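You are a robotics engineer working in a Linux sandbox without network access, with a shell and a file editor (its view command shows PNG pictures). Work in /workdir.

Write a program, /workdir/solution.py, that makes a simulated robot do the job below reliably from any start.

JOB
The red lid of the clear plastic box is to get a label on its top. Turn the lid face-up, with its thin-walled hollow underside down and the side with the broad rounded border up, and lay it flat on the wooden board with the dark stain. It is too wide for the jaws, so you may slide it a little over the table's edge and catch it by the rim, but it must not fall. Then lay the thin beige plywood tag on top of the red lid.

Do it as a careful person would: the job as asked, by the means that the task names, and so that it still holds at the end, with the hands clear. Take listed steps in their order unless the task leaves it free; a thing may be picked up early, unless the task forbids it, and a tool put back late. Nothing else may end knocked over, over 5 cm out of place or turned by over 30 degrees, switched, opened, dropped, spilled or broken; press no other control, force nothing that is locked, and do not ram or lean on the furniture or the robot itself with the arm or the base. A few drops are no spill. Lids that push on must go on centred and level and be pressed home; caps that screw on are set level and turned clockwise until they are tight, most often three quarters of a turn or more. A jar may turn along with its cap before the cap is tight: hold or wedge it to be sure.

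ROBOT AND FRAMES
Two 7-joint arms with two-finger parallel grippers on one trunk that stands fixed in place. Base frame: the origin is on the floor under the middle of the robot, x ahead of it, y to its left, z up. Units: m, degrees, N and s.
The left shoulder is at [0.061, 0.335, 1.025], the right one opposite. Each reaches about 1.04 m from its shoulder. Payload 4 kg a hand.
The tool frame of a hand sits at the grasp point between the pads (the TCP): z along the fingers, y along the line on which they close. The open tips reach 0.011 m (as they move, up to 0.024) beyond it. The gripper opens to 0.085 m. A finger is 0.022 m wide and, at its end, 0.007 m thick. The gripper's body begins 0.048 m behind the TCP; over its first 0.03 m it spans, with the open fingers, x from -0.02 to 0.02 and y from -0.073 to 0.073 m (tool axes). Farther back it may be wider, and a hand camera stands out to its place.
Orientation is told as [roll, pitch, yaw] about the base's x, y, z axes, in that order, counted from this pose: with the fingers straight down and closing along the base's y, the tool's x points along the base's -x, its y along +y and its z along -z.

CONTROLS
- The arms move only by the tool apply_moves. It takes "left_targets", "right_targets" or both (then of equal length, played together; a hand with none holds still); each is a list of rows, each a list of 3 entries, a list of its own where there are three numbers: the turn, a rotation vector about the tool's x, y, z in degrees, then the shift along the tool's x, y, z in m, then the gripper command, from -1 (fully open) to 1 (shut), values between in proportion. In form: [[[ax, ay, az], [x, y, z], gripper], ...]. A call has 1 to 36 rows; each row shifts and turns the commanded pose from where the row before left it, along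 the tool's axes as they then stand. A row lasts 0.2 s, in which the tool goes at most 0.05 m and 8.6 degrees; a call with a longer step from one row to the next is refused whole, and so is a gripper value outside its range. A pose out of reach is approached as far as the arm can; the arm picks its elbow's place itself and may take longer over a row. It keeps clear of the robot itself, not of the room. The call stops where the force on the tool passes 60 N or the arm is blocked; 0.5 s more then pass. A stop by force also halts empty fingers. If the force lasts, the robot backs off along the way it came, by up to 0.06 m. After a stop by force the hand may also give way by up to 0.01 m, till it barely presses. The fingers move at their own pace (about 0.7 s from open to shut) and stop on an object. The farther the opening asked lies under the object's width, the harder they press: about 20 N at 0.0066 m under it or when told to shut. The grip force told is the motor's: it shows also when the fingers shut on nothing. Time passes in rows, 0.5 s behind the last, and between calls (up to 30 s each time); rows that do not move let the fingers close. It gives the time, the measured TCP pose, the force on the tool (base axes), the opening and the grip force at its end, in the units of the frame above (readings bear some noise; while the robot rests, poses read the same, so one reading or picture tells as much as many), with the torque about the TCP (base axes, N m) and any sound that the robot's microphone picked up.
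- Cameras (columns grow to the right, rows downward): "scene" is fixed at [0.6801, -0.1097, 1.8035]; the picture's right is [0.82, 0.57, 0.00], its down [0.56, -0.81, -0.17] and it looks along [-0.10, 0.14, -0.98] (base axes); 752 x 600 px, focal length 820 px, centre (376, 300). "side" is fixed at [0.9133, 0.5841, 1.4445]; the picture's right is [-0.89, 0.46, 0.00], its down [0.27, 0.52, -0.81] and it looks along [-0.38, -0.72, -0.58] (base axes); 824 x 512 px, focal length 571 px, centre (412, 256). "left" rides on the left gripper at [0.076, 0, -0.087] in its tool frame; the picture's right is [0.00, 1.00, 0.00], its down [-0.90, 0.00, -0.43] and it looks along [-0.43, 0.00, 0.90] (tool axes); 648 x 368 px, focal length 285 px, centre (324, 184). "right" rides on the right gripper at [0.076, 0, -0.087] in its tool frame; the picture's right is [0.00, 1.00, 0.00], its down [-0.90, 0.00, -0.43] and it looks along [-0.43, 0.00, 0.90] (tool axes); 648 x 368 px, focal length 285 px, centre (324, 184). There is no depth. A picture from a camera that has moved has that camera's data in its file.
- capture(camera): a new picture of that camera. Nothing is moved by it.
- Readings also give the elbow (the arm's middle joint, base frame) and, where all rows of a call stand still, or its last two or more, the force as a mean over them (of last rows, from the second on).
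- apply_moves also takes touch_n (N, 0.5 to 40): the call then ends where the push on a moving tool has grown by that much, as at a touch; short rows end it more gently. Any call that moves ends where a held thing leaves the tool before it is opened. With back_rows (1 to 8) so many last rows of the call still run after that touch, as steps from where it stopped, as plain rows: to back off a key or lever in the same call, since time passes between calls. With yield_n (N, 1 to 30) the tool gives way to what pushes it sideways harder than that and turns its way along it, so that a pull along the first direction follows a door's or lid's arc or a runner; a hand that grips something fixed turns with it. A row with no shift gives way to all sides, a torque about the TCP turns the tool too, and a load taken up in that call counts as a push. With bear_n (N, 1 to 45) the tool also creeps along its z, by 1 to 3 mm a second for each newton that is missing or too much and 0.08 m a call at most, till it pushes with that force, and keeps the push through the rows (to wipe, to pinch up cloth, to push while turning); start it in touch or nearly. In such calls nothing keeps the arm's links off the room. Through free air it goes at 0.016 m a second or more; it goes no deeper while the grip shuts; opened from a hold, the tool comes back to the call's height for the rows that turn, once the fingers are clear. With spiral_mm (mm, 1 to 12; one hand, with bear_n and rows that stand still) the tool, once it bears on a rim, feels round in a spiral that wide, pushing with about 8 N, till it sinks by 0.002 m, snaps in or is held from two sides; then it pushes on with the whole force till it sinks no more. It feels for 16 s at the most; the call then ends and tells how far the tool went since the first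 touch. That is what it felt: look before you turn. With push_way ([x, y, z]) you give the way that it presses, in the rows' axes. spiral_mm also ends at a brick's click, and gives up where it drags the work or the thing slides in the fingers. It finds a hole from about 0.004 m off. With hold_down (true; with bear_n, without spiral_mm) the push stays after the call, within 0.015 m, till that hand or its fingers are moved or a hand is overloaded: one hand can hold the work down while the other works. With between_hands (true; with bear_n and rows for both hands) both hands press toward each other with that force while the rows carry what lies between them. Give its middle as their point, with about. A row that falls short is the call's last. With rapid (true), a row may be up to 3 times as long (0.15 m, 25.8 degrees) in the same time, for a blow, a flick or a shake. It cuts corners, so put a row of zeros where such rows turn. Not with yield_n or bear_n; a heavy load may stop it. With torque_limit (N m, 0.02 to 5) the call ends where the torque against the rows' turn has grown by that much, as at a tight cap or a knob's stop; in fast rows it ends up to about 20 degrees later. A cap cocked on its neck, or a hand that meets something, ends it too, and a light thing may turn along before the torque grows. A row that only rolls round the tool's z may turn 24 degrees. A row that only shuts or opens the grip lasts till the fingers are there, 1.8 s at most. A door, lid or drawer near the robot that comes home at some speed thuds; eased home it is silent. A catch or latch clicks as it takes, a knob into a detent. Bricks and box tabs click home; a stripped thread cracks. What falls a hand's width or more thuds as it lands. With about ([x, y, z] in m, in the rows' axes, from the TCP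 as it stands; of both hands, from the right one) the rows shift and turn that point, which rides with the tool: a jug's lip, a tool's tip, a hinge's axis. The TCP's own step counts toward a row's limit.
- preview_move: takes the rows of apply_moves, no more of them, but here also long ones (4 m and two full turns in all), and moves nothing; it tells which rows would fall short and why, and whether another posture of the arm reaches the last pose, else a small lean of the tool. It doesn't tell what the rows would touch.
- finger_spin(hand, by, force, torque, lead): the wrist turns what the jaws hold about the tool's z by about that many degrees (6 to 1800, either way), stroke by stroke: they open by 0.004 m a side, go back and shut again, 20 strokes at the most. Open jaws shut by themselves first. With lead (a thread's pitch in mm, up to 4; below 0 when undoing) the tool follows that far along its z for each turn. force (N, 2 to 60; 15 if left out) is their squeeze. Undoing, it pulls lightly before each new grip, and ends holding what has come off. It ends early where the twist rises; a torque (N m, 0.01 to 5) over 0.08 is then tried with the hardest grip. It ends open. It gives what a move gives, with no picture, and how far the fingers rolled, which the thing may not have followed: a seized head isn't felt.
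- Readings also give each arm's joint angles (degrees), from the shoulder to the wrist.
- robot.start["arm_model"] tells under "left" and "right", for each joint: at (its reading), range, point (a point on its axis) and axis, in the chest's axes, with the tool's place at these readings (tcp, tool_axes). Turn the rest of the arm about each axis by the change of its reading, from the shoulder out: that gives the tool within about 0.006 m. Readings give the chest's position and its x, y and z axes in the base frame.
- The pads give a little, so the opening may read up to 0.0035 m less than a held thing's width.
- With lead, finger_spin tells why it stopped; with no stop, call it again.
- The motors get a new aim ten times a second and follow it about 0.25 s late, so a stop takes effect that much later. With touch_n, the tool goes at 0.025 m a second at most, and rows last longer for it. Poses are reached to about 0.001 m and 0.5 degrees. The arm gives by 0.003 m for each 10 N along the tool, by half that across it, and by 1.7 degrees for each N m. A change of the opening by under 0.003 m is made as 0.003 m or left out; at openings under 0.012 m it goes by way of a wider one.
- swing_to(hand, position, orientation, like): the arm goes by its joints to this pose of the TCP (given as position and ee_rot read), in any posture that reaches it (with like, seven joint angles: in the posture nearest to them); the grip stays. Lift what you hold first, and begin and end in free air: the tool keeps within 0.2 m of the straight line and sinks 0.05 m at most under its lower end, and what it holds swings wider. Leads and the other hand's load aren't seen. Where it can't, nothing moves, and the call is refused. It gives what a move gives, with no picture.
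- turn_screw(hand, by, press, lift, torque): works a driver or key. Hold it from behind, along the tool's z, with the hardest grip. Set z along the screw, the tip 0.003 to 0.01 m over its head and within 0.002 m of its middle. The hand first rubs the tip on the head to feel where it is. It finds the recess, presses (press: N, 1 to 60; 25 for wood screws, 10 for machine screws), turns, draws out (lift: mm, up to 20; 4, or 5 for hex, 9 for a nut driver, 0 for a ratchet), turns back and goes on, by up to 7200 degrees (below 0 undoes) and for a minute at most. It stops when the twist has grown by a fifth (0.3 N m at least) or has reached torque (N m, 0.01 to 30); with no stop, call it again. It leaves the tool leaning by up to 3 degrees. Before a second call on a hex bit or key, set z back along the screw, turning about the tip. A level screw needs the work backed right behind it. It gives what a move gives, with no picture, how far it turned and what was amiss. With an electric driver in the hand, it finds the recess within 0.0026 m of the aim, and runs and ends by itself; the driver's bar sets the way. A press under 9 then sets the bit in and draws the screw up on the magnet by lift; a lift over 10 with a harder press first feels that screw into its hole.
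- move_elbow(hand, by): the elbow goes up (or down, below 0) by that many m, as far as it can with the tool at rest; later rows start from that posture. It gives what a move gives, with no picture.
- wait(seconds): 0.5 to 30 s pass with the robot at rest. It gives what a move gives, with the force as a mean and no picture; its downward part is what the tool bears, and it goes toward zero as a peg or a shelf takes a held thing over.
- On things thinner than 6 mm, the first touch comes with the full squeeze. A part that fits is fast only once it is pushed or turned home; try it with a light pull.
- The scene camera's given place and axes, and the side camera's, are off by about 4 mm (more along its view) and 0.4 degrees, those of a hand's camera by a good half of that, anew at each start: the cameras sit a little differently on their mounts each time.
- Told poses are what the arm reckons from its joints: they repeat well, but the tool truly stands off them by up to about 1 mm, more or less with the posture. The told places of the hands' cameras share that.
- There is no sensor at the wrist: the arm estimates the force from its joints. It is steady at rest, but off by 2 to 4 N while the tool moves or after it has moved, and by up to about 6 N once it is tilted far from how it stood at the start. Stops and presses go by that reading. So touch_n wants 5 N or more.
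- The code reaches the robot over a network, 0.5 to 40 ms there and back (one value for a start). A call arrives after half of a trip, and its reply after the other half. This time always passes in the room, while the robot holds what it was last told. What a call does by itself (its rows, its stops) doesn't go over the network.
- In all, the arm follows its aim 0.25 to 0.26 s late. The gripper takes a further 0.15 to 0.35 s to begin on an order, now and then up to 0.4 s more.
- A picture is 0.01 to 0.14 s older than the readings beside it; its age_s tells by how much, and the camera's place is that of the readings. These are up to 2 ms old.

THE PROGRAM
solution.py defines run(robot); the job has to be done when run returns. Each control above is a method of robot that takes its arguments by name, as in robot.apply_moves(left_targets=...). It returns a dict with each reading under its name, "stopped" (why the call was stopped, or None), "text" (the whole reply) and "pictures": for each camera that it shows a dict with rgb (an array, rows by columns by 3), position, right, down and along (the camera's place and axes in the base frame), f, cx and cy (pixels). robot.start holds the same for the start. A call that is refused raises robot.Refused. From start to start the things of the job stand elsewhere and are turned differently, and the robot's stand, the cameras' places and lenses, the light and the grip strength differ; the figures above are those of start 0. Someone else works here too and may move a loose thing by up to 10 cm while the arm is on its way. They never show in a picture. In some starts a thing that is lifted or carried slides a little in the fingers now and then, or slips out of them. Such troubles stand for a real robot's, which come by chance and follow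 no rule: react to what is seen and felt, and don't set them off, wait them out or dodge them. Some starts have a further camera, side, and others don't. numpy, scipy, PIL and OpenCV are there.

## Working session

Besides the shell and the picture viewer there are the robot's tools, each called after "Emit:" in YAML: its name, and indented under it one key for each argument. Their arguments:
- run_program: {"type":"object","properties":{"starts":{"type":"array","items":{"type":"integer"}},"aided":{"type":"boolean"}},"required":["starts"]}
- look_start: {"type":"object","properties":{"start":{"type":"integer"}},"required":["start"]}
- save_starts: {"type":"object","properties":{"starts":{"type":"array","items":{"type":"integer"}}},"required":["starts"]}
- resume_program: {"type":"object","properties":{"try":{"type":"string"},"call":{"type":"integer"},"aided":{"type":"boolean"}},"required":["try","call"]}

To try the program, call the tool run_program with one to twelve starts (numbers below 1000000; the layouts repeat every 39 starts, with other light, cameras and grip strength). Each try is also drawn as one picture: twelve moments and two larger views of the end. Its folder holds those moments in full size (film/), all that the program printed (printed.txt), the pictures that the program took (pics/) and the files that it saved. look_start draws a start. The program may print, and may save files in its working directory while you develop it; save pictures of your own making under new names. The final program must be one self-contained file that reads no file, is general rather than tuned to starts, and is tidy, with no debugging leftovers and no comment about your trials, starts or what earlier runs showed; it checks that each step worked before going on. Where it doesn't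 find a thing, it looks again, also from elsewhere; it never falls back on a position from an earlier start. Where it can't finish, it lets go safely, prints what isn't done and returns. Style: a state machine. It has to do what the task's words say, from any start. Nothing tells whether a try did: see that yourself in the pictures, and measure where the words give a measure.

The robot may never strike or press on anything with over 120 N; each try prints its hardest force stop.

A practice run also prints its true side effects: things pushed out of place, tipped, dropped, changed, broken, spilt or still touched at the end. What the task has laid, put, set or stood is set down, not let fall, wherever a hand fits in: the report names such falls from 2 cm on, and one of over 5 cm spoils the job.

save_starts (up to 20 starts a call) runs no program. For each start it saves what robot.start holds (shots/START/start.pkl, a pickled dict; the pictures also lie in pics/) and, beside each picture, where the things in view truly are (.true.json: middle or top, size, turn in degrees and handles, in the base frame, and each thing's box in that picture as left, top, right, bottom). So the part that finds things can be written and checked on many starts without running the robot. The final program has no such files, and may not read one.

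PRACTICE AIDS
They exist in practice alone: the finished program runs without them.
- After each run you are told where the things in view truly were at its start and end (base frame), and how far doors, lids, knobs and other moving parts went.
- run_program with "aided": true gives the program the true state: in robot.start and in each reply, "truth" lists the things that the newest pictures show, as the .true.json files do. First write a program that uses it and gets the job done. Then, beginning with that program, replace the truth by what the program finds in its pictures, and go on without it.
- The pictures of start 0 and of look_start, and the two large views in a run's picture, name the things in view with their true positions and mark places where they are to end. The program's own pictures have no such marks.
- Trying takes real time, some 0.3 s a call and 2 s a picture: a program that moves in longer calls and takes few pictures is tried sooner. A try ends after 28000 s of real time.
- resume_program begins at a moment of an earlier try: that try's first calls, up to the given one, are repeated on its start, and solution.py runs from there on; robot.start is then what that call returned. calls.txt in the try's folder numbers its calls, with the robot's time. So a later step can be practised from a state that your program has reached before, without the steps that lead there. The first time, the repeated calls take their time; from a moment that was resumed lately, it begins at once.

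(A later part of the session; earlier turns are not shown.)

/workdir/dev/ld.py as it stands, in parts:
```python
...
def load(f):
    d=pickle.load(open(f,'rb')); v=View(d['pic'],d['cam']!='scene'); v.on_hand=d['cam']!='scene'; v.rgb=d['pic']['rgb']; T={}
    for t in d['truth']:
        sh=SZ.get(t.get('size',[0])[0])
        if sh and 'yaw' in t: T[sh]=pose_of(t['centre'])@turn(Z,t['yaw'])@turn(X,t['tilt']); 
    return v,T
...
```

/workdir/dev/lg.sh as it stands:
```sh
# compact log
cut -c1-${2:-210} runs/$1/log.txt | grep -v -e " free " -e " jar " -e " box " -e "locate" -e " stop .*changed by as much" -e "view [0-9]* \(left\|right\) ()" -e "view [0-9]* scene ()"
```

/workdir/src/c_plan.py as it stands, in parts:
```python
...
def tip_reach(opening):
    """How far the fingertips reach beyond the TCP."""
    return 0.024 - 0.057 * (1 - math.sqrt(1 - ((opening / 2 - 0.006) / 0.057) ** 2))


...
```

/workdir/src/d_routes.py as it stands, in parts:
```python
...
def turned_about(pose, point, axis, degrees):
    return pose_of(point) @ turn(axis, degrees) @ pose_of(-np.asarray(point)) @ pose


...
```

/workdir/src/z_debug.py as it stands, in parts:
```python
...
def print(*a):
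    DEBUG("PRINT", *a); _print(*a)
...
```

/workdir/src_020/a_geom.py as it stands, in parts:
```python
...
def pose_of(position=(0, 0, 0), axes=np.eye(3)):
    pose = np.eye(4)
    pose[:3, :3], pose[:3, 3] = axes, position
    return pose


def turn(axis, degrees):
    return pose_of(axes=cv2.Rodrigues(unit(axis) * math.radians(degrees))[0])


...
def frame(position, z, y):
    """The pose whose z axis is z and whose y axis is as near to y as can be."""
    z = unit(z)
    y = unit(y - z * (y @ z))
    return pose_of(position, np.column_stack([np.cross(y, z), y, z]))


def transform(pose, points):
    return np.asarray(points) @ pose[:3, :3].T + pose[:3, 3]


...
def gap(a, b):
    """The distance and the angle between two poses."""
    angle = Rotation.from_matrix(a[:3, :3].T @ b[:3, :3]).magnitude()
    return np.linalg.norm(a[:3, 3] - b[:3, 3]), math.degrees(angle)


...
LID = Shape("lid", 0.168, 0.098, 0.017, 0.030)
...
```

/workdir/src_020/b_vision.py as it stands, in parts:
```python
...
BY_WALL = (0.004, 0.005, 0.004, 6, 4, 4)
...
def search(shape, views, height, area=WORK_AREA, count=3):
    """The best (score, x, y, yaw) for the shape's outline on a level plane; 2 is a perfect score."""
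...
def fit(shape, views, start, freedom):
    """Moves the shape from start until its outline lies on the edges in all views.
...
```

```bash
cd /workdir; cat src/f_job.py
```

```text
# ------------------------------------------------------------------ the job

MOST_SETBACKS = 10
MOST_SURVEYS = 16
OFF_CENTRE = 0.02
LOOKOUTS = [(0.62, 0.0), (0.82, 0.15), (0.60, 0.30), (0.62, -0.32), (0.85, -0.25), (0.90, 0.05)]
BARE_TABLE = Shape("table", 0.3, 0.3, 0.014, 0.01)


class Job:
    def __init__(self, robot):
        self.robot = robot
        self.readings = dict(robot.start)
        self.arms = [Arm(robot, self.readings, name) for name in ("left", "right")]
        self.taker, self.giver = self.arms
        self.taking = None              # the taker's route, from the meeting place to the board
        self.places = {}                # where the things on the table were last seen
        self.overview = None            # the scene camera's picture at the last survey
        self.face_up = False            # None while it is not known how the lid lies
        self.lid_done = False
        self.tried = []                 # grips and set-downs already tried; others are preferred
        self.stalled = None             # the arm that did not get through at the last setback

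    def run(self):
        handlers = {
            State.SURVEY: self.survey, State.PINCH_LID: self.pinch_lid, State.HAND_OVER: self.hand_over,
            State.TURN_LID: self.turn_lid, State.SET_LID_DOWN: self.set_lid_down, State.SHIFT_LID: self.shift_lid,
            State.PICK_TAG: self.pick_tag, State.DRAG_TAG: self.drag_tag, State.LAY_TAG: self.lay_tag,
            State.RECOVER: self.recover,
        }
        state, visits = State.SURVEY, Counter()
        while state is not State.DONE:
            visits[state] += 1
            if visits[State.RECOVER] > MOST_SETBACKS or visits[State.SURVEY] > MOST_SURVEYS:
                self.give_up()
                return
            DEBUG("STATE", state.name)
            try:
                state = handlers[state]()
            except Setback as setback:
                print(f"{state.name}: {setback}")
                state, self.stalled = State.RECOVER, setback.stalled
        print("Done: the lid lies face-up on the board and the tag lies on the lid.")

    # ---- seeing

    def view(self, camera):
        return View(self.robot.capture(camera=camera)["pictures"][camera], on_hand=camera != "scene")

    def spot(self, shape, views, expected=None):
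        """Notes where the views show the thing, and tells whether they do."""
        for view in views if JAR in self.places else ():
            view.hide(JAR, self.places[JAR], (BOARD, TAG, BOX))
        pose = locate(shape, views, expected)
        if pose is not None:
            DEBUG("free", pose)
            pose = track(shape, views, settled(shape, pose, self.places))
        if pose is not None:
            self.places[shape] = settled(shape, pose, self.places)
            DEBUG("spot", shape.name, self.places[shape])
        return pose is not None

    def refresh(self, shape, *cameras):
        """Looks again where the thing was, since it may have been moved."""
        if not self.spot(shape, [self.view(camera) for camera in cameras], self.places[shape]):
            raise Setback(f"the {shape.name} is no longer where it was")

    def refresh_hold(self, arm, views):
        """Measures how the lid sits in the hand, since it may have slid."""
        lid = arm.pose @ arm.hold.pose
        seen = track(LID, views, lid, BY_FACES if arm is self.taker else BY_WALL)
        DEBUG("hold", seen, seen is not None and gap(seen, lid))
        if seen is not None:
            arm.hold.pose = np.linalg.inv(arm.pose) @ seen

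    def look_at(self, point, distance, arms, extra=()):
        """Brings the camera of one of the arms over the point and returns that arm, or None if none gets there."""
        for arm in sorted(arms, key=lambda arm: -arm.side * point[1]):
            route = self.plan(arm, look_routes(arm.side, point, distance), FULL_OPENING, extra=extra)
            if route:
                arm.opening = FULL_OPENING
                arm.enter(route)
                return arm
        return None

    def glance(self, point, distance):
        """A picture of the point from close by, in a list that is empty if no hand gets there."""
        arm = self.look_at(point, distance, self.arms)
        if arm is None:
            return []
        view = self.view(arm.name)
        self.park(arm)
        return [view]

    def find(self, shape, views):
        """Finds the thing in the views, or else by looking over the table from other places."""
        if self.spot(shape, views):
            return
        for x, y in LOOKOUTS:
            views = self.glance(np.array([x, y, TABLE]), 0.4)
            if views and self.spot(shape, views):
                return
        raise Setback(f"the {shape.name} is not to be seen")

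    # ---- moving

    def other(self, arm):
        return self.arms[arm is self.arms[0]]

    def plan(self, arm, routes, opening, touched=(), extra=(), without=None, direct=False):
        """The best route that keeps clear of the things, the trunk, the other arm and the extra balls."""
        blocks = {shape: pose for shape, pose in self.places.items() if shape is not without}
        room = Room({TRUNK: TRUNK.resting(0, 0, 0, floor=0), **blocks},
                    np.vstack([self.other(arm).balls(), *extra]), opening, touched)
        for route, pose in product(routes, self.tried):
            route.cost += len(route.poses) > 1 and near(route.poses[1], pose, 0.012, 12)
        return plan(arm.side, arm.joints, routes, room, direct)

    def choose_arm(self, make_routes, opening, touched):
        """The arm with the better route, and that route, which is None if neither has one."""
        options = [(arm, self.plan(arm, make_routes(arm), opening, touched)) for arm in self.arms]
        DEBUG("costs", [route and round(route.cost, 2) for _, route in options])
        return min(options, key=lambda option: option[1].cost if option[1] else np.inf)

    def park(self, arm):
        if stands_back(arm.side, arm.pose):
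            return
        arm.opening = FULL_OPENING
        route = self.plan(arm, park_routes(arm.side), FULL_OPENING)
        if route:
            arm.enter(route)
        else:
            self.send_home(arm)

    def send_home(self, last):
        """Takes the empty hands far apart; the other arm goes first, since it may bar the last one's way."""
        for arm in (self.other(last), last):
            if not arm.hold:
                arm.enter(home_route(arm.side))

    def approach(self, arm, make_routes, opening, touched, look):
        """Goes to the start of the best route and looks again from there, until the thing has stayed put."""
        if not arm.hold:
            arm.opening = opening
        for _ in range(4):
            direct = arm.hold and self.plan(arm, make_routes(arm), opening, touched, direct=True)
            route = direct or self.plan(arm, make_routes(arm), opening, touched)
            if not route:
                raise Setback(f"the {arm.name} arm finds no free way")
            DEBUG("route", arm.name, round(route.cost, 2), "direct" if direct else "", route.poses[1])
            arm.enter(route, bool(direct))
            look()
            close = [replace(route, cost=gap(route.poses[0], arm.goal)[1]) for route in make_routes(arm)
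                     if near(route.poses[0], arm.goal, 0.015, 6)]
            route = self.plan(arm, close, opening, touched, direct=True)
            if route:
                arm.move(route.poses[0])
                self.tried.append(route.poses[1])
                return route
        raise Setback("the things do not stay where they were seen")

    def release_lid(self, route):
        """Sets down the lid that the taker holds across its thickness, from the start of its route."""
        arm = self.taker
        above, seated, low, out, away = route.poses
        short = arm.feel(seated, 0.0)
        if short is not None and short > 0.008:
            arm.move(above)
            raise Setback("something is in the lid's way")
        self.face_up = bool((arm.pose @ arm.hold.pose)[2, 2] > 0)
        arm.let_go()
        arm.move(low, step=0.006, spin=3.0)
        arm.move(out, step=0.003)
        arm.move(away)

    def free_place(self, around):
        """The (x, y) near around where the table is clear of the other things."""
        points = np.array([[x, y, TABLE] for x, y in product(np.arange(0.60, 0.73, 0.03), np.arange(-0.3, 0.35, 0.03))])
        space = np.min([np.ones(len(points))] + [shape.distance(pose, points) for shape, pose in self.places.items()], 0)
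        return points[np.argmax(np.minimum(space, 0.13) - 0.1 * np.linalg.norm(points - around, axis=1)), :2]

    def put_down(self, arm):
        """Lays what the hand holds on a free part of the table."""
        hold = arm.hold
        x, y = self.free_place(arm.pose[:3, 3])
        held = hold.pose @ turn(X, 180 * ((arm.pose @ hold.pose)[2, 2] < 0))
        across = hold.resume is State.TURN_LID
        if across:
            routes = set_down_routes(held, BARE_TABLE, BARE_TABLE.resting(x, y, 0, TABLE - BARE_TABLE.height))
        else:
            routes = lowering_routes(held, hold.shape.resting(x, y, 0))
        direct = self.plan(arm, routes, hold.release, direct=True)
        route = direct or self.plan(arm, routes, hold.release)
        if route:
            arm.enter(route, bool(direct))
        if route and across:
            self.release_lid(route)
        else:
            arm.feel(route.poses[1] if route else shifted(arm.goal, (TABLE - arm.goal[2, 3]) * Z), 0.012)
            arm.let_go()
            arm.back_out()

    # ---- the states

    def survey(self):
        """Looks at the table with the hands clear, and decides what is left to do."""
        for arm in sorted(self.arms, key=lambda arm: -arm.pose[2, 3]):
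            self.park(arm)
        views = [self.view(camera) for camera in ("scene", "left", "right")]
        self.overview, self.lid_done = views[0], False
        score, x, y, _ = search(JAR, views, TABLE + JAR.height)[0]
        DEBUG("jar", score, x, y)
        if score > 0.8:
            self.places[JAR] = JAR.resting(x, y, 0)
        self.spot(BOX, views)
        board = self.places.pop(BOARD, None)
        for shape in (LID, TAG):
            self.places.pop(shape, None)
        self.spot(BOARD, views)
        self.find(LID, views)
        if BOARD not in self.places:
            self.find_covered_board(views, board)
        if self.face_up is None:
            close = self.glance(self.places[LID][:3, 3], 0.27)
            if not close or not self.spot(LID, close, self.places[LID]):
                raise Setback("it cannot be seen which face of the lid is up")
            self.face_up = not shows_hollow(close[0], self.places[LID])
        if not self.face_up:
            return State.PINCH_LID
        lid = self.places[LID]
        DEBUG("lid offset", lid[:2, 3] - self.places[BOARD][:2, 3])
        if tilt_of(lid) > 1 or np.linalg.norm(lid[:2, 3] - self.places[BOARD][:2, 3]) > OFF_CENTRE:
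            return State.SHIFT_LID
        self.lid_done = True
        if not self.spot(TAG, views, tag_place(lid)) or LID.inset(lid, self.places[TAG][:3, 3]) < LID_BORDER:
            self.places.pop(TAG, None)
            self.find(TAG, views)
            return State.PICK_TAG
        return State.DONE

    def find_covered_board(self, views, last_seen):
        """Finds the board by the corners that show beside the lid, or else anywhere on the table."""
        lid = self.places[LID]
        under_lid = last_seen is not None and np.linalg.norm(last_seen[:2, 3] - lid[:2, 3]) < 0.03
        expected = last_seen if under_lid else BOARD.resting(*lid[:2, 3], heading_of(lid[:3, 0]))
        if not self.spot(BOARD, views, expected):
            if under_lid:
                self.places[BOARD] = last_seen
            else:
                self.find(BOARD, views)
        self.spot(LID, views, settled(LID, lid, self.places))

    def pinch_lid(self):
        """One hand waits at the meeting place; the other lifts the lid by its wall and brings it there."""
        options = []
        for taker in self.arms:
            meeting = meeting_pose(taker.side)
            taking = self.plan(taker, taking_routes(meeting, self.places[BOARD]), RELEASE_OPENING, (BOARD,), without=LID)
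            if taking:
                waiting = place_balls(taking.poses[0], hand_balls(TAKE_OPENING))
                giving = self.plan(self.other(taker), pinch_routes(self.places[LID], meeting), PINCH_OPENING,
                                   (LID,), [waiting])
                DEBUG("costs", taker.name, taking.cost, giving and giving.cost)
                if giving:
                    options.append((taking.cost + giving.cost, taker, taking))
        if not options:
            raise Setback("no way is found to take the lid and set it down")
        _, taker, self.taking = min(options, key=lambda option: option[0])
        giver = self.other(taker)
        self.taker, self.giver = taker, giver
        taker.opening = TAKE_OPENING
        taker.enter(self.taking)
        route = self.approach(giver, lambda _: pinch_routes(self.places[LID], meeting_pose(taker.side)),
                              PINCH_OPENING, (LID,), lambda: self.refresh(LID, giver.name, "scene"))
        _, grasp, lifted, raised, passing, *_ = route.poses
        self.face_up = None
        if tilt_of(self.places[LID]) < STEEP:
            giver.land(grasp, 0.016, 0.016)
            giver.move(backed(giver.goal, 0.0015))
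        else:
            giver.move(backed(grasp, 0.002), step=0.008)
        giver.take(Hold(LID, route.held, (0.001, 0.006), PINCH_OPENING, State.HAND_OVER), 0.0)
        del self.places[LID]
        giver.move(shifted(giver.goal, lifted[:3, 3] - grasp[:3, 3]), step=0.008)
        giver.move(raised, passing, step=0.025, spin=5.0)
        return State.HAND_OVER

    def hand_over(self):
        """The waiting hand grips the lid's free end across its thickness, and the other lets go."""
        giver, taker = self.giver, self.taker
        passing = meeting_pose(taker.side) @ np.linalg.inv(giver.hold.pose)
        if not near(giver.goal, passing, 0.01, 5):
            giver.move(passing, step=0.025, spin=5.0)
        self.refresh_hold(giver, [self.view(giver.name), self.view("scene")])
        lid = giver.pose @ giver.hold.pose
        grip = min((take_pose(lid, flip) for flip in (1, -1)), key=lambda pose: gap(pose, taker.goal)[1])
        taker.opening = TAKE_OPENING
        taker.move(backed(grip, 0.045))
        giver.check_hold()
        taker.move(grip, step=0.012)
        taker.take(Hold(LID, np.linalg.inv(grip) @ lid, (0.012, 0.021), RELEASE_OPENING, State.TURN_LID), 0.0)
        giver.let_go()
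        giver.move(shifted(giver.goal, 0.03 * Z), shifted(giver.goal, 0.13 * Z), step=0.02)
        taker.check_hold()
        return State.TURN_LID

    def turn_lid(self):
        """The free hand goes to watch the board, and the other rolls the lid over."""
        taker = self.taker
        lid = taker.pose @ taker.hold.pose
        poses = [*self.taking.poses[1:], aloft(taker.side, self.taking.poses[-1])]
        way = [place_balls(pose, hand_balls(RELEASE_OPENING)) for pose in poses]
        if not self.look_at(self.places[BOARD][:3, 3], 0.38, [self.giver], way + [[[*lid[:3, 3], 0.09]]]):
            self.park(self.giver)
        if lid[2, 2] < 0.5:
            taker.move(*self.taking.poses[1 if lid[2, 2] < -0.5 else 2:4], step=0.03, spin=7.0)
        return State.SET_LID_DOWN

    def set_lid_down(self):
        taker = self.taker

        def look():
            views = [self.view(self.giver.name), self.view("scene")]
            self.refresh_hold(taker, views)
            self.spot(BOARD, views, self.places[BOARD])

        look()
        self.release_lid(self.approach(taker, lambda _: set_down_routes(taker.hold.pose, BOARD, self.places[BOARD]),
                                       RELEASE_OPENING, (BOARD,), look))
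        return State.SURVEY

    def shift_lid(self):
        """Lifts the face-up lid by its border and sets it on the board's middle."""
        def routes(_):
            return border_routes(self.places[LID], self.places[BOARD])

        def look():
            self.refresh(LID, arm.name, "scene")
            self.spot(BOARD, [self.view(arm.name), self.view("scene")], self.places[BOARD])

        arm, _ = self.choose_arm(routes, PINCH_OPENING, (LID, BOARD))
        route = self.approach(arm, routes, PINCH_OPENING, (LID, BOARD), look)
        _, grasp, lifted, over, laid, away = route.poses
        self.face_up = None
        arm.move(backed(grasp, 0.025))
        arm.land(grasp, 0.016, 0.016)
        arm.move(backed(arm.goal, 0.0005))
        arm.take(Hold(LID, route.held, (0.008, 0.017), PINCH_OPENING), 0.0)
        del self.places[LID]
        arm.move(lifted, over, step=0.01, spin=3.0)
        arm.feel(laid, 0.012)
        arm.let_go()
        self.face_up = True
        arm.move(away, step=0.02)
        return State.SURVEY

    def pick_tag(self):
        """Pinches the tag by its long edges, where a hand can get at it that way."""
        def routes(_):
            return tag_routes(self.places[TAG], self.places[LID])

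        arm, route = self.choose_arm(routes, TAG_OPENING, (TAG, LID))
        if route is None or route.cost > 3.2:
            return State.DRAG_TAG
        route = self.approach(arm, routes, TAG_OPENING, (TAG, LID), lambda: self.refresh(TAG, arm.name, "scene"))
        _, grasp, raised, *_ = route.poses
        arm.move(shifted(grasp, 0.012 * Z), step=0.02)
        arm.land(grasp, 0.002, 0.005)
        arm.move(backed(arm.goal, tip_reach(TAG.width) - tip_reach(TAG_OPENING)))
        held = np.linalg.inv(arm.goal) @ self.places[TAG]
        arm.take(Hold(TAG, held, (0.046, 0.054), TAG_RELEASE_OPENING, State.LAY_TAG), 0.043)
        del self.places[TAG]
        arm.move(shifted(arm.goal, 0.01 * Z), raised, step=0.015)
        return State.LAY_TAG

    def drag_tag(self):
        """Draws the tag with the fingertips to where it can be pinched."""
        def routes(arm):
            return drag_routes(arm.side, self.places[TAG], shift)

        for shift in drag_shifts(self.places, clutter(self.overview, self.places[TAG]))[:8]:
            arm, route = self.choose_arm(routes, DRAG_OPENING, (TAG,))
            if route:
                break
        else:
            raise Setback("no hand gets at the tag")
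        DEBUG("drag", shift)
        route = self.approach(arm, routes, DRAG_OPENING, (TAG,), lambda: self.refresh(TAG, arm.name, "scene"))
        arm.move(shifted(route.poses[1], 0.012 * Z), step=0.02)
        arm.land(route.poses[1], 0.005, 0.005)
        pressed = shifted(arm.goal, -0.002 * Z)
        arm.play([pressed, shifted(pressed, shift)], 0.008, 4.0)
        arm.move(shifted(arm.goal, 0.06 * Z))
        return State.SURVEY

    def lay_tag(self):
        arm = next(arm for arm in self.arms if arm.hold)
        route = self.approach(arm, lambda _: lay_routes(arm.hold.pose, self.places[LID]), TAG_RELEASE_OPENING, (LID,),
                              lambda: self.refresh(LID, "left", "right", "scene"))
        _, laid, away = route.poses
        arm.move(shifted(laid, 0.02 * Z), step=0.015)
        arm.land(laid, 0.008, 0.005)
        arm.move(shifted(arm.goal, 0.001 * Z))
        arm.let_go()
        arm.move(shifted(arm.goal, 0.015 * Z), away, step=0.01)
        return State.SURVEY

    def recover(self):
        """Frees the empty hands, then goes on with what is still held or lays it down."""
        for arm in self.arms:
            if arm.hold and not arm.holds():
                arm.let_go()
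        if self.giver.hold and self.taker.hold:
            self.giver.let_go()
        for arm in self.arms:
            if not arm.hold:
                arm.back_out()
        for arm in self.arms:
            if arm.hold:
                arm.hold.setbacks += 1
                if arm.hold.resume and arm.hold.setbacks <= 2:
                    return arm.hold.resume
                self.park(self.other(arm))
                self.put_down(arm)
        if self.stalled:
            self.send_home(self.stalled)
        return State.SURVEY

    def give_up(self):
        """Lays down what is held, clears the hands and tells what is left undone."""
        try:
            while self.recover() is not State.SURVEY:
                continue
            for arm in self.arms:
                self.park(arm)
        except Setback as setback:
            print(f"The hands could not be cleared: {setback}")
        if not self.lid_done:
            print("Not done: the lid does not lie face-up and flat on the board.")
        print("Not done: the tag does not lie on the lid.")


def run(robot):
    Job(robot).run()
```

```bash
cd /workdir; cp -r src src_026; cat dev/ld.py; ls runs | tail -30 | tr '\n' ' '; sh dev/lg.sh 025_start69 230 | head -60
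```

```text
import sys,pickle,json,glob,time
exec(''.join(open(f).read() for f in sorted(glob.glob('/workdir/src/[a-d]_*.py'))))
def DEBUG(*a): pass
np.set_printoptions(precision=3,suppress=True,linewidth=200)
SZ={0.17:LID,0.15:BOARD,0.08:TAG}
def load(f):
    d=pickle.load(open(f,'rb')); v=View(d['pic'],d['cam']!='scene'); v.on_hand=d['cam']!='scene'; v.rgb=d['pic']['rgb']; T={}
    for t in d['truth']:
        sh=SZ.get(t.get('size',[0])[0])
        if sh and 'yaw' in t: T[sh]=pose_of(t['centre'])@turn(Z,t['yaw'])@turn(X,t['tilt']); 
    return v,T
def overlay(v,sh,poses,k=3,size=(330,220)):
    im=(255*(v.rgb[...,::-1]/255.)**.7).astype(np.uint8); ev=cv2.cvtColor(((v.evidence[sh]+1)*127).clip(0,255).astype(np.uint8),cv2.COLOR_GRAY2BGR)
    c=v.project(poses[0][:3,3]); o=np.round(c-np.array(size)/2); outs=[]
    for I in(im,ev):
        M=np.array([[k,0,-o[0]*k],[0,k,-o[1]*k]],float); J=cv2.warpAffine(I,M,(size[0]*k,size[1]*k))
        for p,col in zip(poses,[(0,255,0),(255,255,0),(0,0,255)]):
            for q in (v.project(silhouette(sh,p,v)[0])-o)*k: cv2.circle(J,tuple(np.round(q).astype(int).tolist()),1,col,-1)
        outs.append(J)
    return np.hstack(outs)
023_start62 023_start63 023_start66 023_start67 023_start68 024_start50 025_start45 025_start53 025_start64 025_start65 025_start69 025_start71 025_start72 025_start73 025_start74 025_start75 025_start76 025_start77 026_start101 026_start102 026_start107 026_start108 026_start80 026_start82 026_start85 026_start87 026_start91 026_start95 026_start98 026_start99   0.0 STATE SURVEY
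  0.0   view 0 scene ((lid,(0.703,-0.1,0.768),-92,180),(brown,(0.531,0.2,0.767),34,0),(plywo,(0.682,0.092,0.761),168,0))
  0.0   view 1 left ((lid,(0.703,-0.1,0.768),-92,180),(brown,(0.531,0.2,0.767),34,0),(plywo,(0.682,0.092,0.761),168,0))
  0.0   view 2 right ((lid,(0.703,-0.1,0.768),-92,180),(brown,(0.531,0.2,0.767),34,0),(plywo,(0.682,0.092,0.761),168,0))
  0.0 spot board [0.5354 0.2035 0.7670 yaw 33.5 tilt 0.0]
  0.0 spot lid [0.7052 -0.0984 0.7685 yaw 87.5 tilt 0.0]
  0.0 STATE PINCH_LID
  0.0 costs left 0.6516 0.6377
  0.0 costs right 0.4679 0.613
 12.6 swing right [1.0, 0.0, 2.0, -1.0, 0.0, -1.0, 0.0]
 13.9 route left 0.61  [0.7057 -0.0157 0.7918 yaw 177.5 tilt 170.0]
 18.8 swing left [2.0, 1.0, 3.0, -2.0, -1.0, -0.0, 1.0]
 20.6   view 3 left ((lid,(0.703,-0.1,0.768),-92,180),(brown,(0.531,0.2,0.767),34,0),(plywo,(0.682,0.092,0.761),168,0))
 20.6   view 4 scene ((lid,(0.703,-0.1,0.768),-92,180),(brown,(0.531,0.2,0.767),34,0),(plywo,(0.682,0.092,0.761),168,0))
 20.6 spot lid [0.7061 -0.1028 0.7685 yaw 87.4 tilt 0.0]
 26.9 touch short -0.0004
 29.3 take lid 0.0029 20.5
 32.9 STATE HAND_OVER
 32.9   view 5 left ((lid,(0.597,-0.02,0.909),-110,180),(brown,(0.531,0.2,0.767),34,0),(plywo,(0.682,0.092,0.761),168,0))
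 32.9   view 6 scene ((lid,(0.597,-0.02,0.909),-110,180),(brown,(0.531,0.2,0.767),34,0),(plywo,(0.682,0.092,0.761),168,0))
 32.9 hold [0.5972 -0.0194 0.9098 yaw -110.4 tilt 178.9] (0.002462,1.302)
 37.2 take lid 0.0169 24.9
 40.5 STATE TURN_LID
 51.3 STATE SET_LID_DOWN
 51.3   view 7 left ((lid,(0.599,-0.02,0.908),-111,1),(brown,(0.531,0.2,0.767),34,0),(plywo,(0.682,0.092,0.761),168,0))
 51.3   view 8 scene ((lid,(0.599,-0.02,0.908),-111,1),(brown,(0.531,0.2,0.767),34,0),(plywo,(0.682,0.092,0.761),168,0))
 51.3 hold [0.5974 -0.0175 0.9091 yaw -111.0 tilt 0.4] (0.004095,0.9429)
 51.3 spot board [0.5302 0.1990 0.7670 yaw 33.5 tilt 0.0]
 51.3 route right 0.07 direct [0.4948 0.1176 0.8375 yaw -26.1 tilt 107.9]
 53.9   view 9 left ((lid,(0.532,0.199,0.858),-117,19),(brown,(0.531,0.2,0.767),34,0),(plywo,(0.682,0.092,0.761),168,0))
 53.9   view 10 scene ((lid,(0.532,0.199,0.858),-117,19),(brown,(0.531,0.2,0.767),34,0),(plywo,(0.682,0.092,0.761),168,0))
 53.9 hold [0.5310 0.1983 0.8586 yaw -116.4 tilt 18.0] (0.003206,0.568)
 53.9 spot board [0.5302 0.1989 0.7670 yaw 33.4 tilt 0.0]
 66.6 STATE SURVEY
 73.8   view 11 scene ((lid,(0.531,0.202,0.782),-117,0),(brown,(0.531,0.2,0.767),34,0),(plywo,(0.682,0.092,0.761),168,0))
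 73.8   view 12 left ((lid,(0.531,0.202,0.782),-117,0),(brown,(0.531,0.2,0.767),34,0),(plywo,(0.682,0.092,0.761),168,0))
 73.8   view 13 right ((lid,(0.531,0.202,0.782),-117,0),(brown,(0.531,0.2,0.767),34,0),(plywo,(0.682,0.092,0.761),168,0))
 73.8 spot lid [0.5324 0.2060 0.7685 yaw 63.2 tilt 0.0]
 73.8 spot board [0.5324 0.2012 0.7670 yaw 33.6 tilt 0.0]
 73.8 spot lid [0.5311 0.2014 0.7825 yaw 63.2 tilt 0.0]
 73.8 lid offset [-0.0013, 0.0001]
 73.8 spot tag [0.6831 0.0926 0.7615 yaw 168.0 tilt 0.0]
 73.8 spot tag [0.6835 0.0929 0.7615 yaw 168.0 tilt 0.0]
 73.8 STATE PICK_TAG
 73.8 costs (0.64,2.17)
 73.8 route left 0.64  [0.6831 0.0930 0.7788 yaw 168.0 tilt 170.0]
 81.6   view 14 left ((lid,(0.531,0.202,0.782),-117,0),(brown,(0.531,0.2,0.767),34,0),(plywo,(0.682,0.092,0.761),168,0))
 81.6   view 15 scene ((lid,(0.531,0.202,0.782),-117,0),(brown,(0.531,0.2,0.767),34,0),(plywo,(0.682,0.092,0.761),168,0))
 81.6 spot tag [0.6841 0.0908 0.7615 yaw 168.1 tilt 0.0]
 86.2 touch short -0.0000
 89.3 take tag 0.0499 19.4
 91.2 STATE LAY_TAG
 91.2 route left 0.26 direct [0.5307 0.2005 0.8096 yaw -116.8 tilt 170.0]
 94.5   view 16 left ((lid,(0.531,0.202,0.782),-117,0),(brown,(0.531,0.2,0.767),34,0),(plywo,(0.53,0.2,0.848),-117,0))
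 94.5   view 17 right ((lid,(0.531,0.202,0.782),-117,0),(brown,(0.531,0.2,0.767),34,0),(plywo,(0.53,0.2,0.848),-117,0))
 94.5   view 18 scene ((lid,(0.531,0.202,0.782),-117,0),(brown,(0.531,0.2,0.767),34,0),(plywo,(0.53,0.2,0.848),-117,0))
 94.5 spot lid [0.5288 0.1990 0.7825 yaw 63.2 tilt 0.0]
 99.2 touch short 0.0000
103.8 STATE SURVEY
107.5   view 19 scene ((lid,(0.531,0.202,0.782),-117,0),(brown,(0.531,0.2,0.767),34,0),(plywo,(0.527,0.197,0.788),-117,0))
```

```bash
cd /workdir; cat dev/x_slip.py; cat dev/mock.py; nproc
```

```text
_CASES = {(0.508,0.165):"A",(0.596,0.243):"B",(0.54,0.065):"C",(0.633,0.154):"D",(0.509,0.247):"E",(0.58,0.099):"F",
          (0.492,-0.07):"G",(0.615,0.195):"H",(0.482,0.045):"I",(0.564,0.269):"J",(0.567,0.077):"K",(0.531,0.2):"L"}
_S = {"state": None, "n": 0, "case": None}
def _case(job):
    if _S["case"] is None:
        t = job.robot.start["truth"]; t = t["things"] if isinstance(t, dict) else t
        b = [x["centre"] for x in t if x["name"].startswith("brown wooden board")][0]
        _S["case"] = min(_CASES.items(), key=lambda kv: math.hypot(kv[0][0]-b[0], kv[0][1]-b[1]))[1]
        print("TEST CASE", _S["case"])
    return _S["case"]
_D = DEBUG
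def DEBUG(*a):
    if a[0] == "STATE": _S["state"] = a[1]; _case(_job[0])
    _D(*a)
_move = Arm.move
def _drop(arm):
    _S["n"] += 1
    o = arm.opening; arm.grip(0.085 if arm.hold.shape is TAG else 0.06)
    if arm.hold.resume is State.TURN_LID:
        _move0 = arm.hold; arm.hold = None; arm.play([backed(arm.goal, 0.02)], 0.02, 8); arm.hold = _move0
    arm.grip(o); _D("DROPPED"); arm.check_hold()
def _m(self, *poses, **k):
    c, st = _S["case"], _S["state"]
    if self.hold and not _S["n"]:
        if c == "B" and st == "PINCH_LID" and len(poses) == 2:
            _move(self, poses[0], **k); _drop(self)
        if c == "H" and st == "LAY_TAG":
            mid = self.goal.copy(); mid[:3, 3] = (mid[:3, 3] + poses[-1][:3, 3]) / 2
            _move(self, mid, **k); _drop(self)
        if c == "D" and st == "TURN_LID": _drop(self)
    _move(self, *poses, **k)
    if self.hold and not _S["n"]:
        if (c, st) in (("A", "PINCH_LID"), ("E", "TURN_LID"), ("F", "SET_LID_DOWN"), ("G", "PICK_TAG"), ("I", "LAY_TAG")) or \
           (c == "C" and st == "PINCH_LID" and len(poses) == 2):
            _drop(self)
Arm.move = _m
def _fail(name, case):
    f = getattr(Job, name)
    def g(self):
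        if _S["case"] == case and _S["n"] < 3:
            _S["n"] += 1; raise Setback("forced")
        return f(self)
    setattr(Job, name, g)
_fail("hand_over", "J"); _fail("set_lid_down", "K"); _fail("lay_tag", "L")
import sys,pickle,json,glob,time
exec(''.join(open(f).read() for f in sorted(glob.glob('/workdir/src/[a-f]_*.py'))))
def DEBUG(*a): pass
np.set_printoptions(precision=3,suppress=True,linewidth=200)
class R:
    def __init__(s):
        s.start={}
        for n,side in(('left',1),('right',-1)):
            j=HOME_JOINTS.copy(); p=forward(side,j[None])[0][0]
            s.start[n+'_position']=p[:3,3]; s.start[n+'_ee_rot']=Rotation.from_matrix(p[:3,:3]@FINGERS_DOWN).as_euler('xyz',degrees=True)
            s.start[n+'_joint angles']=j; s.start[n+'_width']=0.085
2
```

```bash
cd /workdir; cat > dev/t16.py <<'EOF'
exec(open('/workdir/dev/ld.py').read())
import re
def parse(s):
    m=re.search(r'\[(\S+) (\S+) (\S+) yaw (\S+) tilt (\S+)\]',s); return [float(x) for x in m.groups()]
for run in sorted(glob.glob('/workdir/runs/02[35]_start*'))[int(sys.argv[1])::2]:
    L=open(run+'/log.txt').read().splitlines()
    idx=[i for i,l in enumerate(L) if l.split()[1]=='hold']
    i=idx[0]; caps=[int(L[i-k].split()[2]) for k in (2,1)]
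    vs=[load(run+'/cap%03d.pkl'%c)[0] for c in caps]
    x,y,z,yaw,tilt=parse(L[i])
    lid=pose_of([x,y,z])@turn(Z,yaw)@turn(X,180)
    cam=pose_of(vs[0].position,vs[0].axes.T)
    hc=frame([0.076,0,-0.087],[-0.43,0,0.90],np.array([-0.90,0,-0.43]))
    tool=cam@np.linalg.inv(hc)
    s0=fit(LID,vs,lid,BY_WALL); lid=s0.pose
    tips=transform(tool,Z*(tip_reach(0.003)-0.005))
    out=[]
    for off in (0,6,-6,12,-12,20,-20,30,-30):
        a=turned_about(lid,tips,tool[:3,1],off)
        one=fit(LID,vs,a,BY_WALL)
        ss=[one]+[fit(LID,vs,turned_about(a,tips,tool[:3,1],w),BY_WALL) for w in (12,-12,24,-24)]
        b=max(ss,key=lambda s:s.support+s.seen)
        out.append('%d: %.2f/%.0f/%.0f>%.2f/%.0f/%.0f'%(off,one.support,1000*gap(one.pose,lid)[0],gap(one.pose,lid)[1],b.support,1000*gap(b.pose,lid)[0],gap(b.pose,lid)[1]))
    wall=np.abs(tool[:3,1]@lid[:3,0])
    print(run[-11:],'end' if wall>.7 else 'side',' | '.join(out),flush=True)
EOF
(python dev/t16.py 0 > /tmp/a.txt & python dev/t16.py 1 > /tmp/b.txt; wait); cat /tmp/a.txt /tmp/b.txt
```

```text
023_start50 end 0: 0.88/0/0>0.88/0/0 | 6: 0.85/1/2>0.85/3/3 | -6: 0.83/1/2>0.85/3/3 | 12: 0.89/2/2>0.88/0/0 | -12: 0.82/2/2>0.88/0/0 | 20: 0.86/4/3>0.86/2/1 | -20: 0.81/4/4>0.89/1/1 | 30: 0.86/5/5>0.87/4/3 | -30: 0.83/6/5>0.85/3/3
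023_start56 end 0: 0.89/0/0>0.94/2/17 | 6: 0.78/1/5>0.90/0/3 | -6: 0.90/0/3>0.90/0/3 | 12: 0.76/1/7>0.89/1/10 | -12: 0.89/1/10>0.94/2/17 | 20: 0.76/2/8>0.88/0/1 | -20: 0.88/2/15>0.89/1/5 | 30: 0.75/2/10>0.78/1/5 | -30: 0.88/3/22>0.90/0/3
023_start58 end 0: 0.86/0/0>0.90/1/3 | 6: 0.84/1/1>0.90/3/3 | -6: 0.91/2/1>0.90/3/3 | 12: 0.90/1/3>0.90/1/3 | -12: 0.88/2/2>0.90/1/3 | 20: 0.86/3/3>0.88/2/1 | -20: 0.88/3/2>0.92/2/1 | 30: 0.66/7/20>0.90/3/3 | -30: 0.86/6/6>0.91/2/1
023_start60 end 0: 0.90/0/0>0.91/2/2 | 6: 0.93/1/0>0.92/2/2 | -6: 0.90/1/1>0.92/2/2 | 12: 0.88/2/1>0.91/1/1 | -12: 0.91/1/1>0.91/2/2 | 20: 0.93/2/2>0.93/2/2 | -20: 0.91/2/2>0.91/2/2 | 30: 0.73/9/18>0.92/2/2 | -30: 0.83/5/17>0.91/2/2
023_start63 end 0: 0.92/0/0>0.96/1/3 | 6: 0.94/0/1>0.94/6/10 | -6: 0.93/0/1>0.94/3/12 | 12: 0.96/1/3>0.96/1/3 | -12: 0.96/1/1>0.96/1/3 | 20: 0.97/6/11>0.97/6/11 | -20: 0.93/2/6>0.96/0/1 | 30: 0.77/3/24>0.94/6/10 | -30: 0.94/3/12>0.94/3/12
023_start67 end 0: 0.94/0/0>0.93/5/17 | 6: 0.92/1/3>0.93/1/2 | -6: 0.93/1/2>0.93/1/2 | 12: 0.91/3/5>0.94/0/0 | -12: 0.94/2/4>0.93/5/17 | 20: 0.89/3/9>0.94/1/1 | -20: 0.91/3/6>0.93/1/3 | 30: 0.61/3/24>0.92/4/7 | -30: 0.88/5/26>0.93/1/2
025_start45 end 0: 0.83/1/1>0.87/4/3 | 6: 0.84/2/2>0.84/2/2 | -6: 0.83/1/1>0.84/7/5 | 12: 0.87/4/3>0.87/4/3 | -12: 0.82/2/1>0.87/4/3 | 20: 0.81/5/4>0.85/0/1 | -20: 0.78/4/3>0.85/8/6 | 30: 0.81/7/6>0.84/2/2 | -30: 0.84/7/5>0.84/7/5
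025_start64 end 0: 0.71/0/0>0.76/3/2 | 6: 0.77/1/1>0.79/4/2 | -6: 0.75/2/1>0.79/4/2 | 12: 0.73/3/2>0.76/3/2 | -12: 0.76/3/2>0.76/3/2 | 20: 0.78/4/2>0.78/4/2 | -20: 0.70/3/6>0.74/2/1 | 30: 0.61/5/37>0.79/4/2 | -30: 0.73/3/10>0.75/2/1
025_start69 end 0: 0.79/0/0>0.79/0/0 | 6: 0.75/1/1>0.79/4/4 | -6: 0.75/2/1>0.79/4/4 | 12: 0.73/4/8>0.79/0/0 | -12: 0.75/3/2>0.79/0/0 | 20: 0.73/6/8>0.73/6/8 | -20: 0.78/6/5>0.78/6/5 | 30: 0.69/8/11>0.75/1/1 | -30: 0.70/3/17>0.79/4/4
025_start72 end 0: 0.79/2/1>0.80/4/4 | 6: 0.77/4/5>0.80/3/3 | -6: 0.80/1/1>0.80/3/3 | 12: 0.76/5/6>0.79/2/1 | -12: 0.78/2/2>0.80/4/4 | 20: 0.75/4/6>0.78/0/1 | -20: 0.80/3/3>0.80/1/2 | 30: 0.74/6/7>0.77/4/5 | -30: 0.79/4/4>0.80/3/3
025_start74 end 0: 0.83/1/0>0.83/1/0 | 6: 0.80/2/1>0.83/3/2 | -6: 0.80/0/0>0.83/3/2 | 12: 0.82/4/2>0.83/1/0 | -12: 0.79/2/2>0.83/1/0 | 20: 0.83/5/3>0.83/5/3 | -20: 0.82/3/3>0.84/2/1 | 30: 0.78/7/4>0.81/4/3 | -30: 0.81/5/4>0.83/3/2
025_start76 end 0: 0.89/0/0>0.89/0/0 | 6: 0.86/1/1>0.88/5/4 | -6: 0.85/1/1>0.88/5/4 | 12: 0.71/2/8>0.89/0/0 | -12: 0.86/3/2>0.89/0/0 | 20: 0.59/2/9>0.88/1/1 | -20: 0.86/6/5>0.88/2/2 | 30: 0.77/4/18>0.86/1/1 | -30: 0.85/8/7>0.88/5/4
023_start52 end 0: 0.86/0/1>0.86/1/8 | 6: 0.79/1/2>0.87/1/3 | -6: 0.87/1/3>0.87/1/3 | 12: 0.74/2/5>0.86/1/8 | -12: 0.86/1/8>0.86/1/8 | 20: 0.72/1/15>0.86/1/2 | -20: 0.85/2/16>0.87/1/4 | 30: 0.58/4/31>0.79/1/2 | -30: 0.81/3/22>0.87/1/3
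023_start57 end 0: 0.93/1/1>0.96/8/13 | 6: 0.86/1/1>0.99/6/9 | -6: 0.85/3/4>0.99/6/9 | 12: 0.91/2/3>0.93/1/1 | -12: 0.84/4/6>0.96/8/13 | 20: 0.91/5/7>0.94/1/2 | -20: 0.93/7/11>0.96/9/17 | 30: 0.69/4/25>0.86/1/1 | -30: 0.94/9/16>0.99/6/9
023_start59 end 0: 0.88/2/1>0.88/2/1 | 6: 0.85/3/2>0.87/1/0 | -6: 0.87/1/0>0.91/4/3 | 12: 0.83/3/3>0.88/2/1 | -12: 0.86/0/0>0.89/5/4 | 20: 0.78/4/5>0.89/1/1 | -20: 0.86/2/2>0.87/1/0 | 30: 0.79/6/9>0.85/3/2 | -30: 0.91/4/3>0.91/4/3
023_start62 end 0: 0.72/1/0>0.78/4/3 | 6: 0.72/1/1>0.76/2/1 | -6: 0.76/2/1>0.76/2/1 | 12: 0.73/3/2>0.75/5/3 | -12: 0.75/2/1>0.78/4/3 | 20: 0.73/4/3>0.73/4/3 | -20: 0.77/4/2>0.77/2/1 | 30: 0.70/6/4>0.72/1/1 | -30: 0.71/5/3>0.76/2/1
023_start66 end 0: 0.97/0/1>0.97/2/6 | 6: 0.96/1/3>0.97/1/4 | -6: 0.97/1/4>0.97/1/4 | 12: 0.96/4/7>0.97/2/6 | -12: 0.97/2/6>0.97/2/6 | 20: 0.96/5/10>0.96/1/2 | -20: 0.97/3/11>0.98/0/1 | 30: 0.79/2/20>0.97/5/9 | -30: 0.95/4/24>0.97/1/4
023_start68 end 0: 0.80/1/0>0.82/4/2 | 6: 0.85/4/2>0.85/4/2 | -6: 0.82/1/0>0.85/4/2 | 12: 0.82/4/2>0.82/4/2 | -12: 0.80/1/1>0.82/4/2 | 20: 0.83/6/4>0.83/6/4 | -20: 0.80/3/2>0.85/4/2 | 30: 0.64/5/13>0.85/4/2 | -30: 0.76/5/3>0.82/1/0
025_start53 end 0: 0.92/3/1>0.96/11/25 | 6: 0.90/7/11>0.96/8/21 | -6: 0.91/10/6>0.96/8/21 | 12: 0.95/6/16>0.96/11/25 | -12: 0.72/10/12>0.95/6/16 | 20: 0.96/9/23>0.96/9/23 | -20: 0.72/12/16>0.93/9/8 | 30: 0.92/13/28>0.96/8/21 | -30: 0.64/16/20>0.91/10/6
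025_start65 end 0: 0.86/1/0>0.87/1/2 | 6: 0.85/0/0>0.89/1/3 | -6: 0.87/1/3>0.89/1/3 | 12: 0.87/1/2>0.87/1/2 | -12: 0.81/2/3>0.87/1/2 | 20: 0.88/2/3>0.90/1/1 | -20: 0.88/2/5>0.90/0/0 | 30: 0.72/9/21>0.89/1/3 | -30: 0.86/4/6>0.87/1/3
025_start71 end 0: 0.95/1/0>0.95/3/2 | 6: 0.96/2/1>0.96/2/1 | -6: 0.95/1/1>0.96/2/1 | 12: 0.95/3/2>0.95/3/2 | -12: 0.93/3/2>0.95/3/2 | 20: 0.94/5/3>0.95/2/1 | -20: 0.92/5/3>0.94/2/1 | 30: 0.95/8/5>0.96/2/1 | -30: 0.90/7/5>0.95/1/1
025_start73 end 0: 0.89/1/0>0.95/4/2 | 6: 0.93/1/1>0.93/3/2 | -6: 0.92/1/0>0.93/3/2 | 12: 0.91/1/2>0.91/1/2 | -12: 0.89/2/1>0.95/4/2 | 20: 0.93/3/3>0.94/1/2 | -20: 0.87/2/2>0.94/1/0 | 30: 0.69/6/16>0.93/3/2 | -30: 0.82/4/26>0.92/1/0
025_start75 end 0: 0.73/0/0>0.77/5/3 | 6: 0.76/1/1>0.76/1/1 | -6: 0.72/1/1>0.76/1/1 | 12: 0.73/3/1>0.77/5/3 | -12: 0.73/2/1>0.73/3/1 | 20: 0.70/4/2>0.75/2/1 | -20: 0.68/4/5>0.74/1/1 | 30: 0.66/11/20>0.76/1/1 | -30: 0.65/6/22>0.76/4/4
025_start77 end 0: 0.86/0/0>0.89/5/14 | 6: 0.85/0/0>0.87/1/1 | -6: 0.87/1/1>0.88/6/16 | 12: 0.85/2/1>0.87/3/1 | -12: 0.87/3/1>0.89/5/14 | 20: 0.86/4/2>0.86/1/1 | -20: 0.83/4/8>0.87/2/1 | 30: 0.78/9/17>0.86/3/2 | -30: 0.88/6/16>0.88/6/16
```

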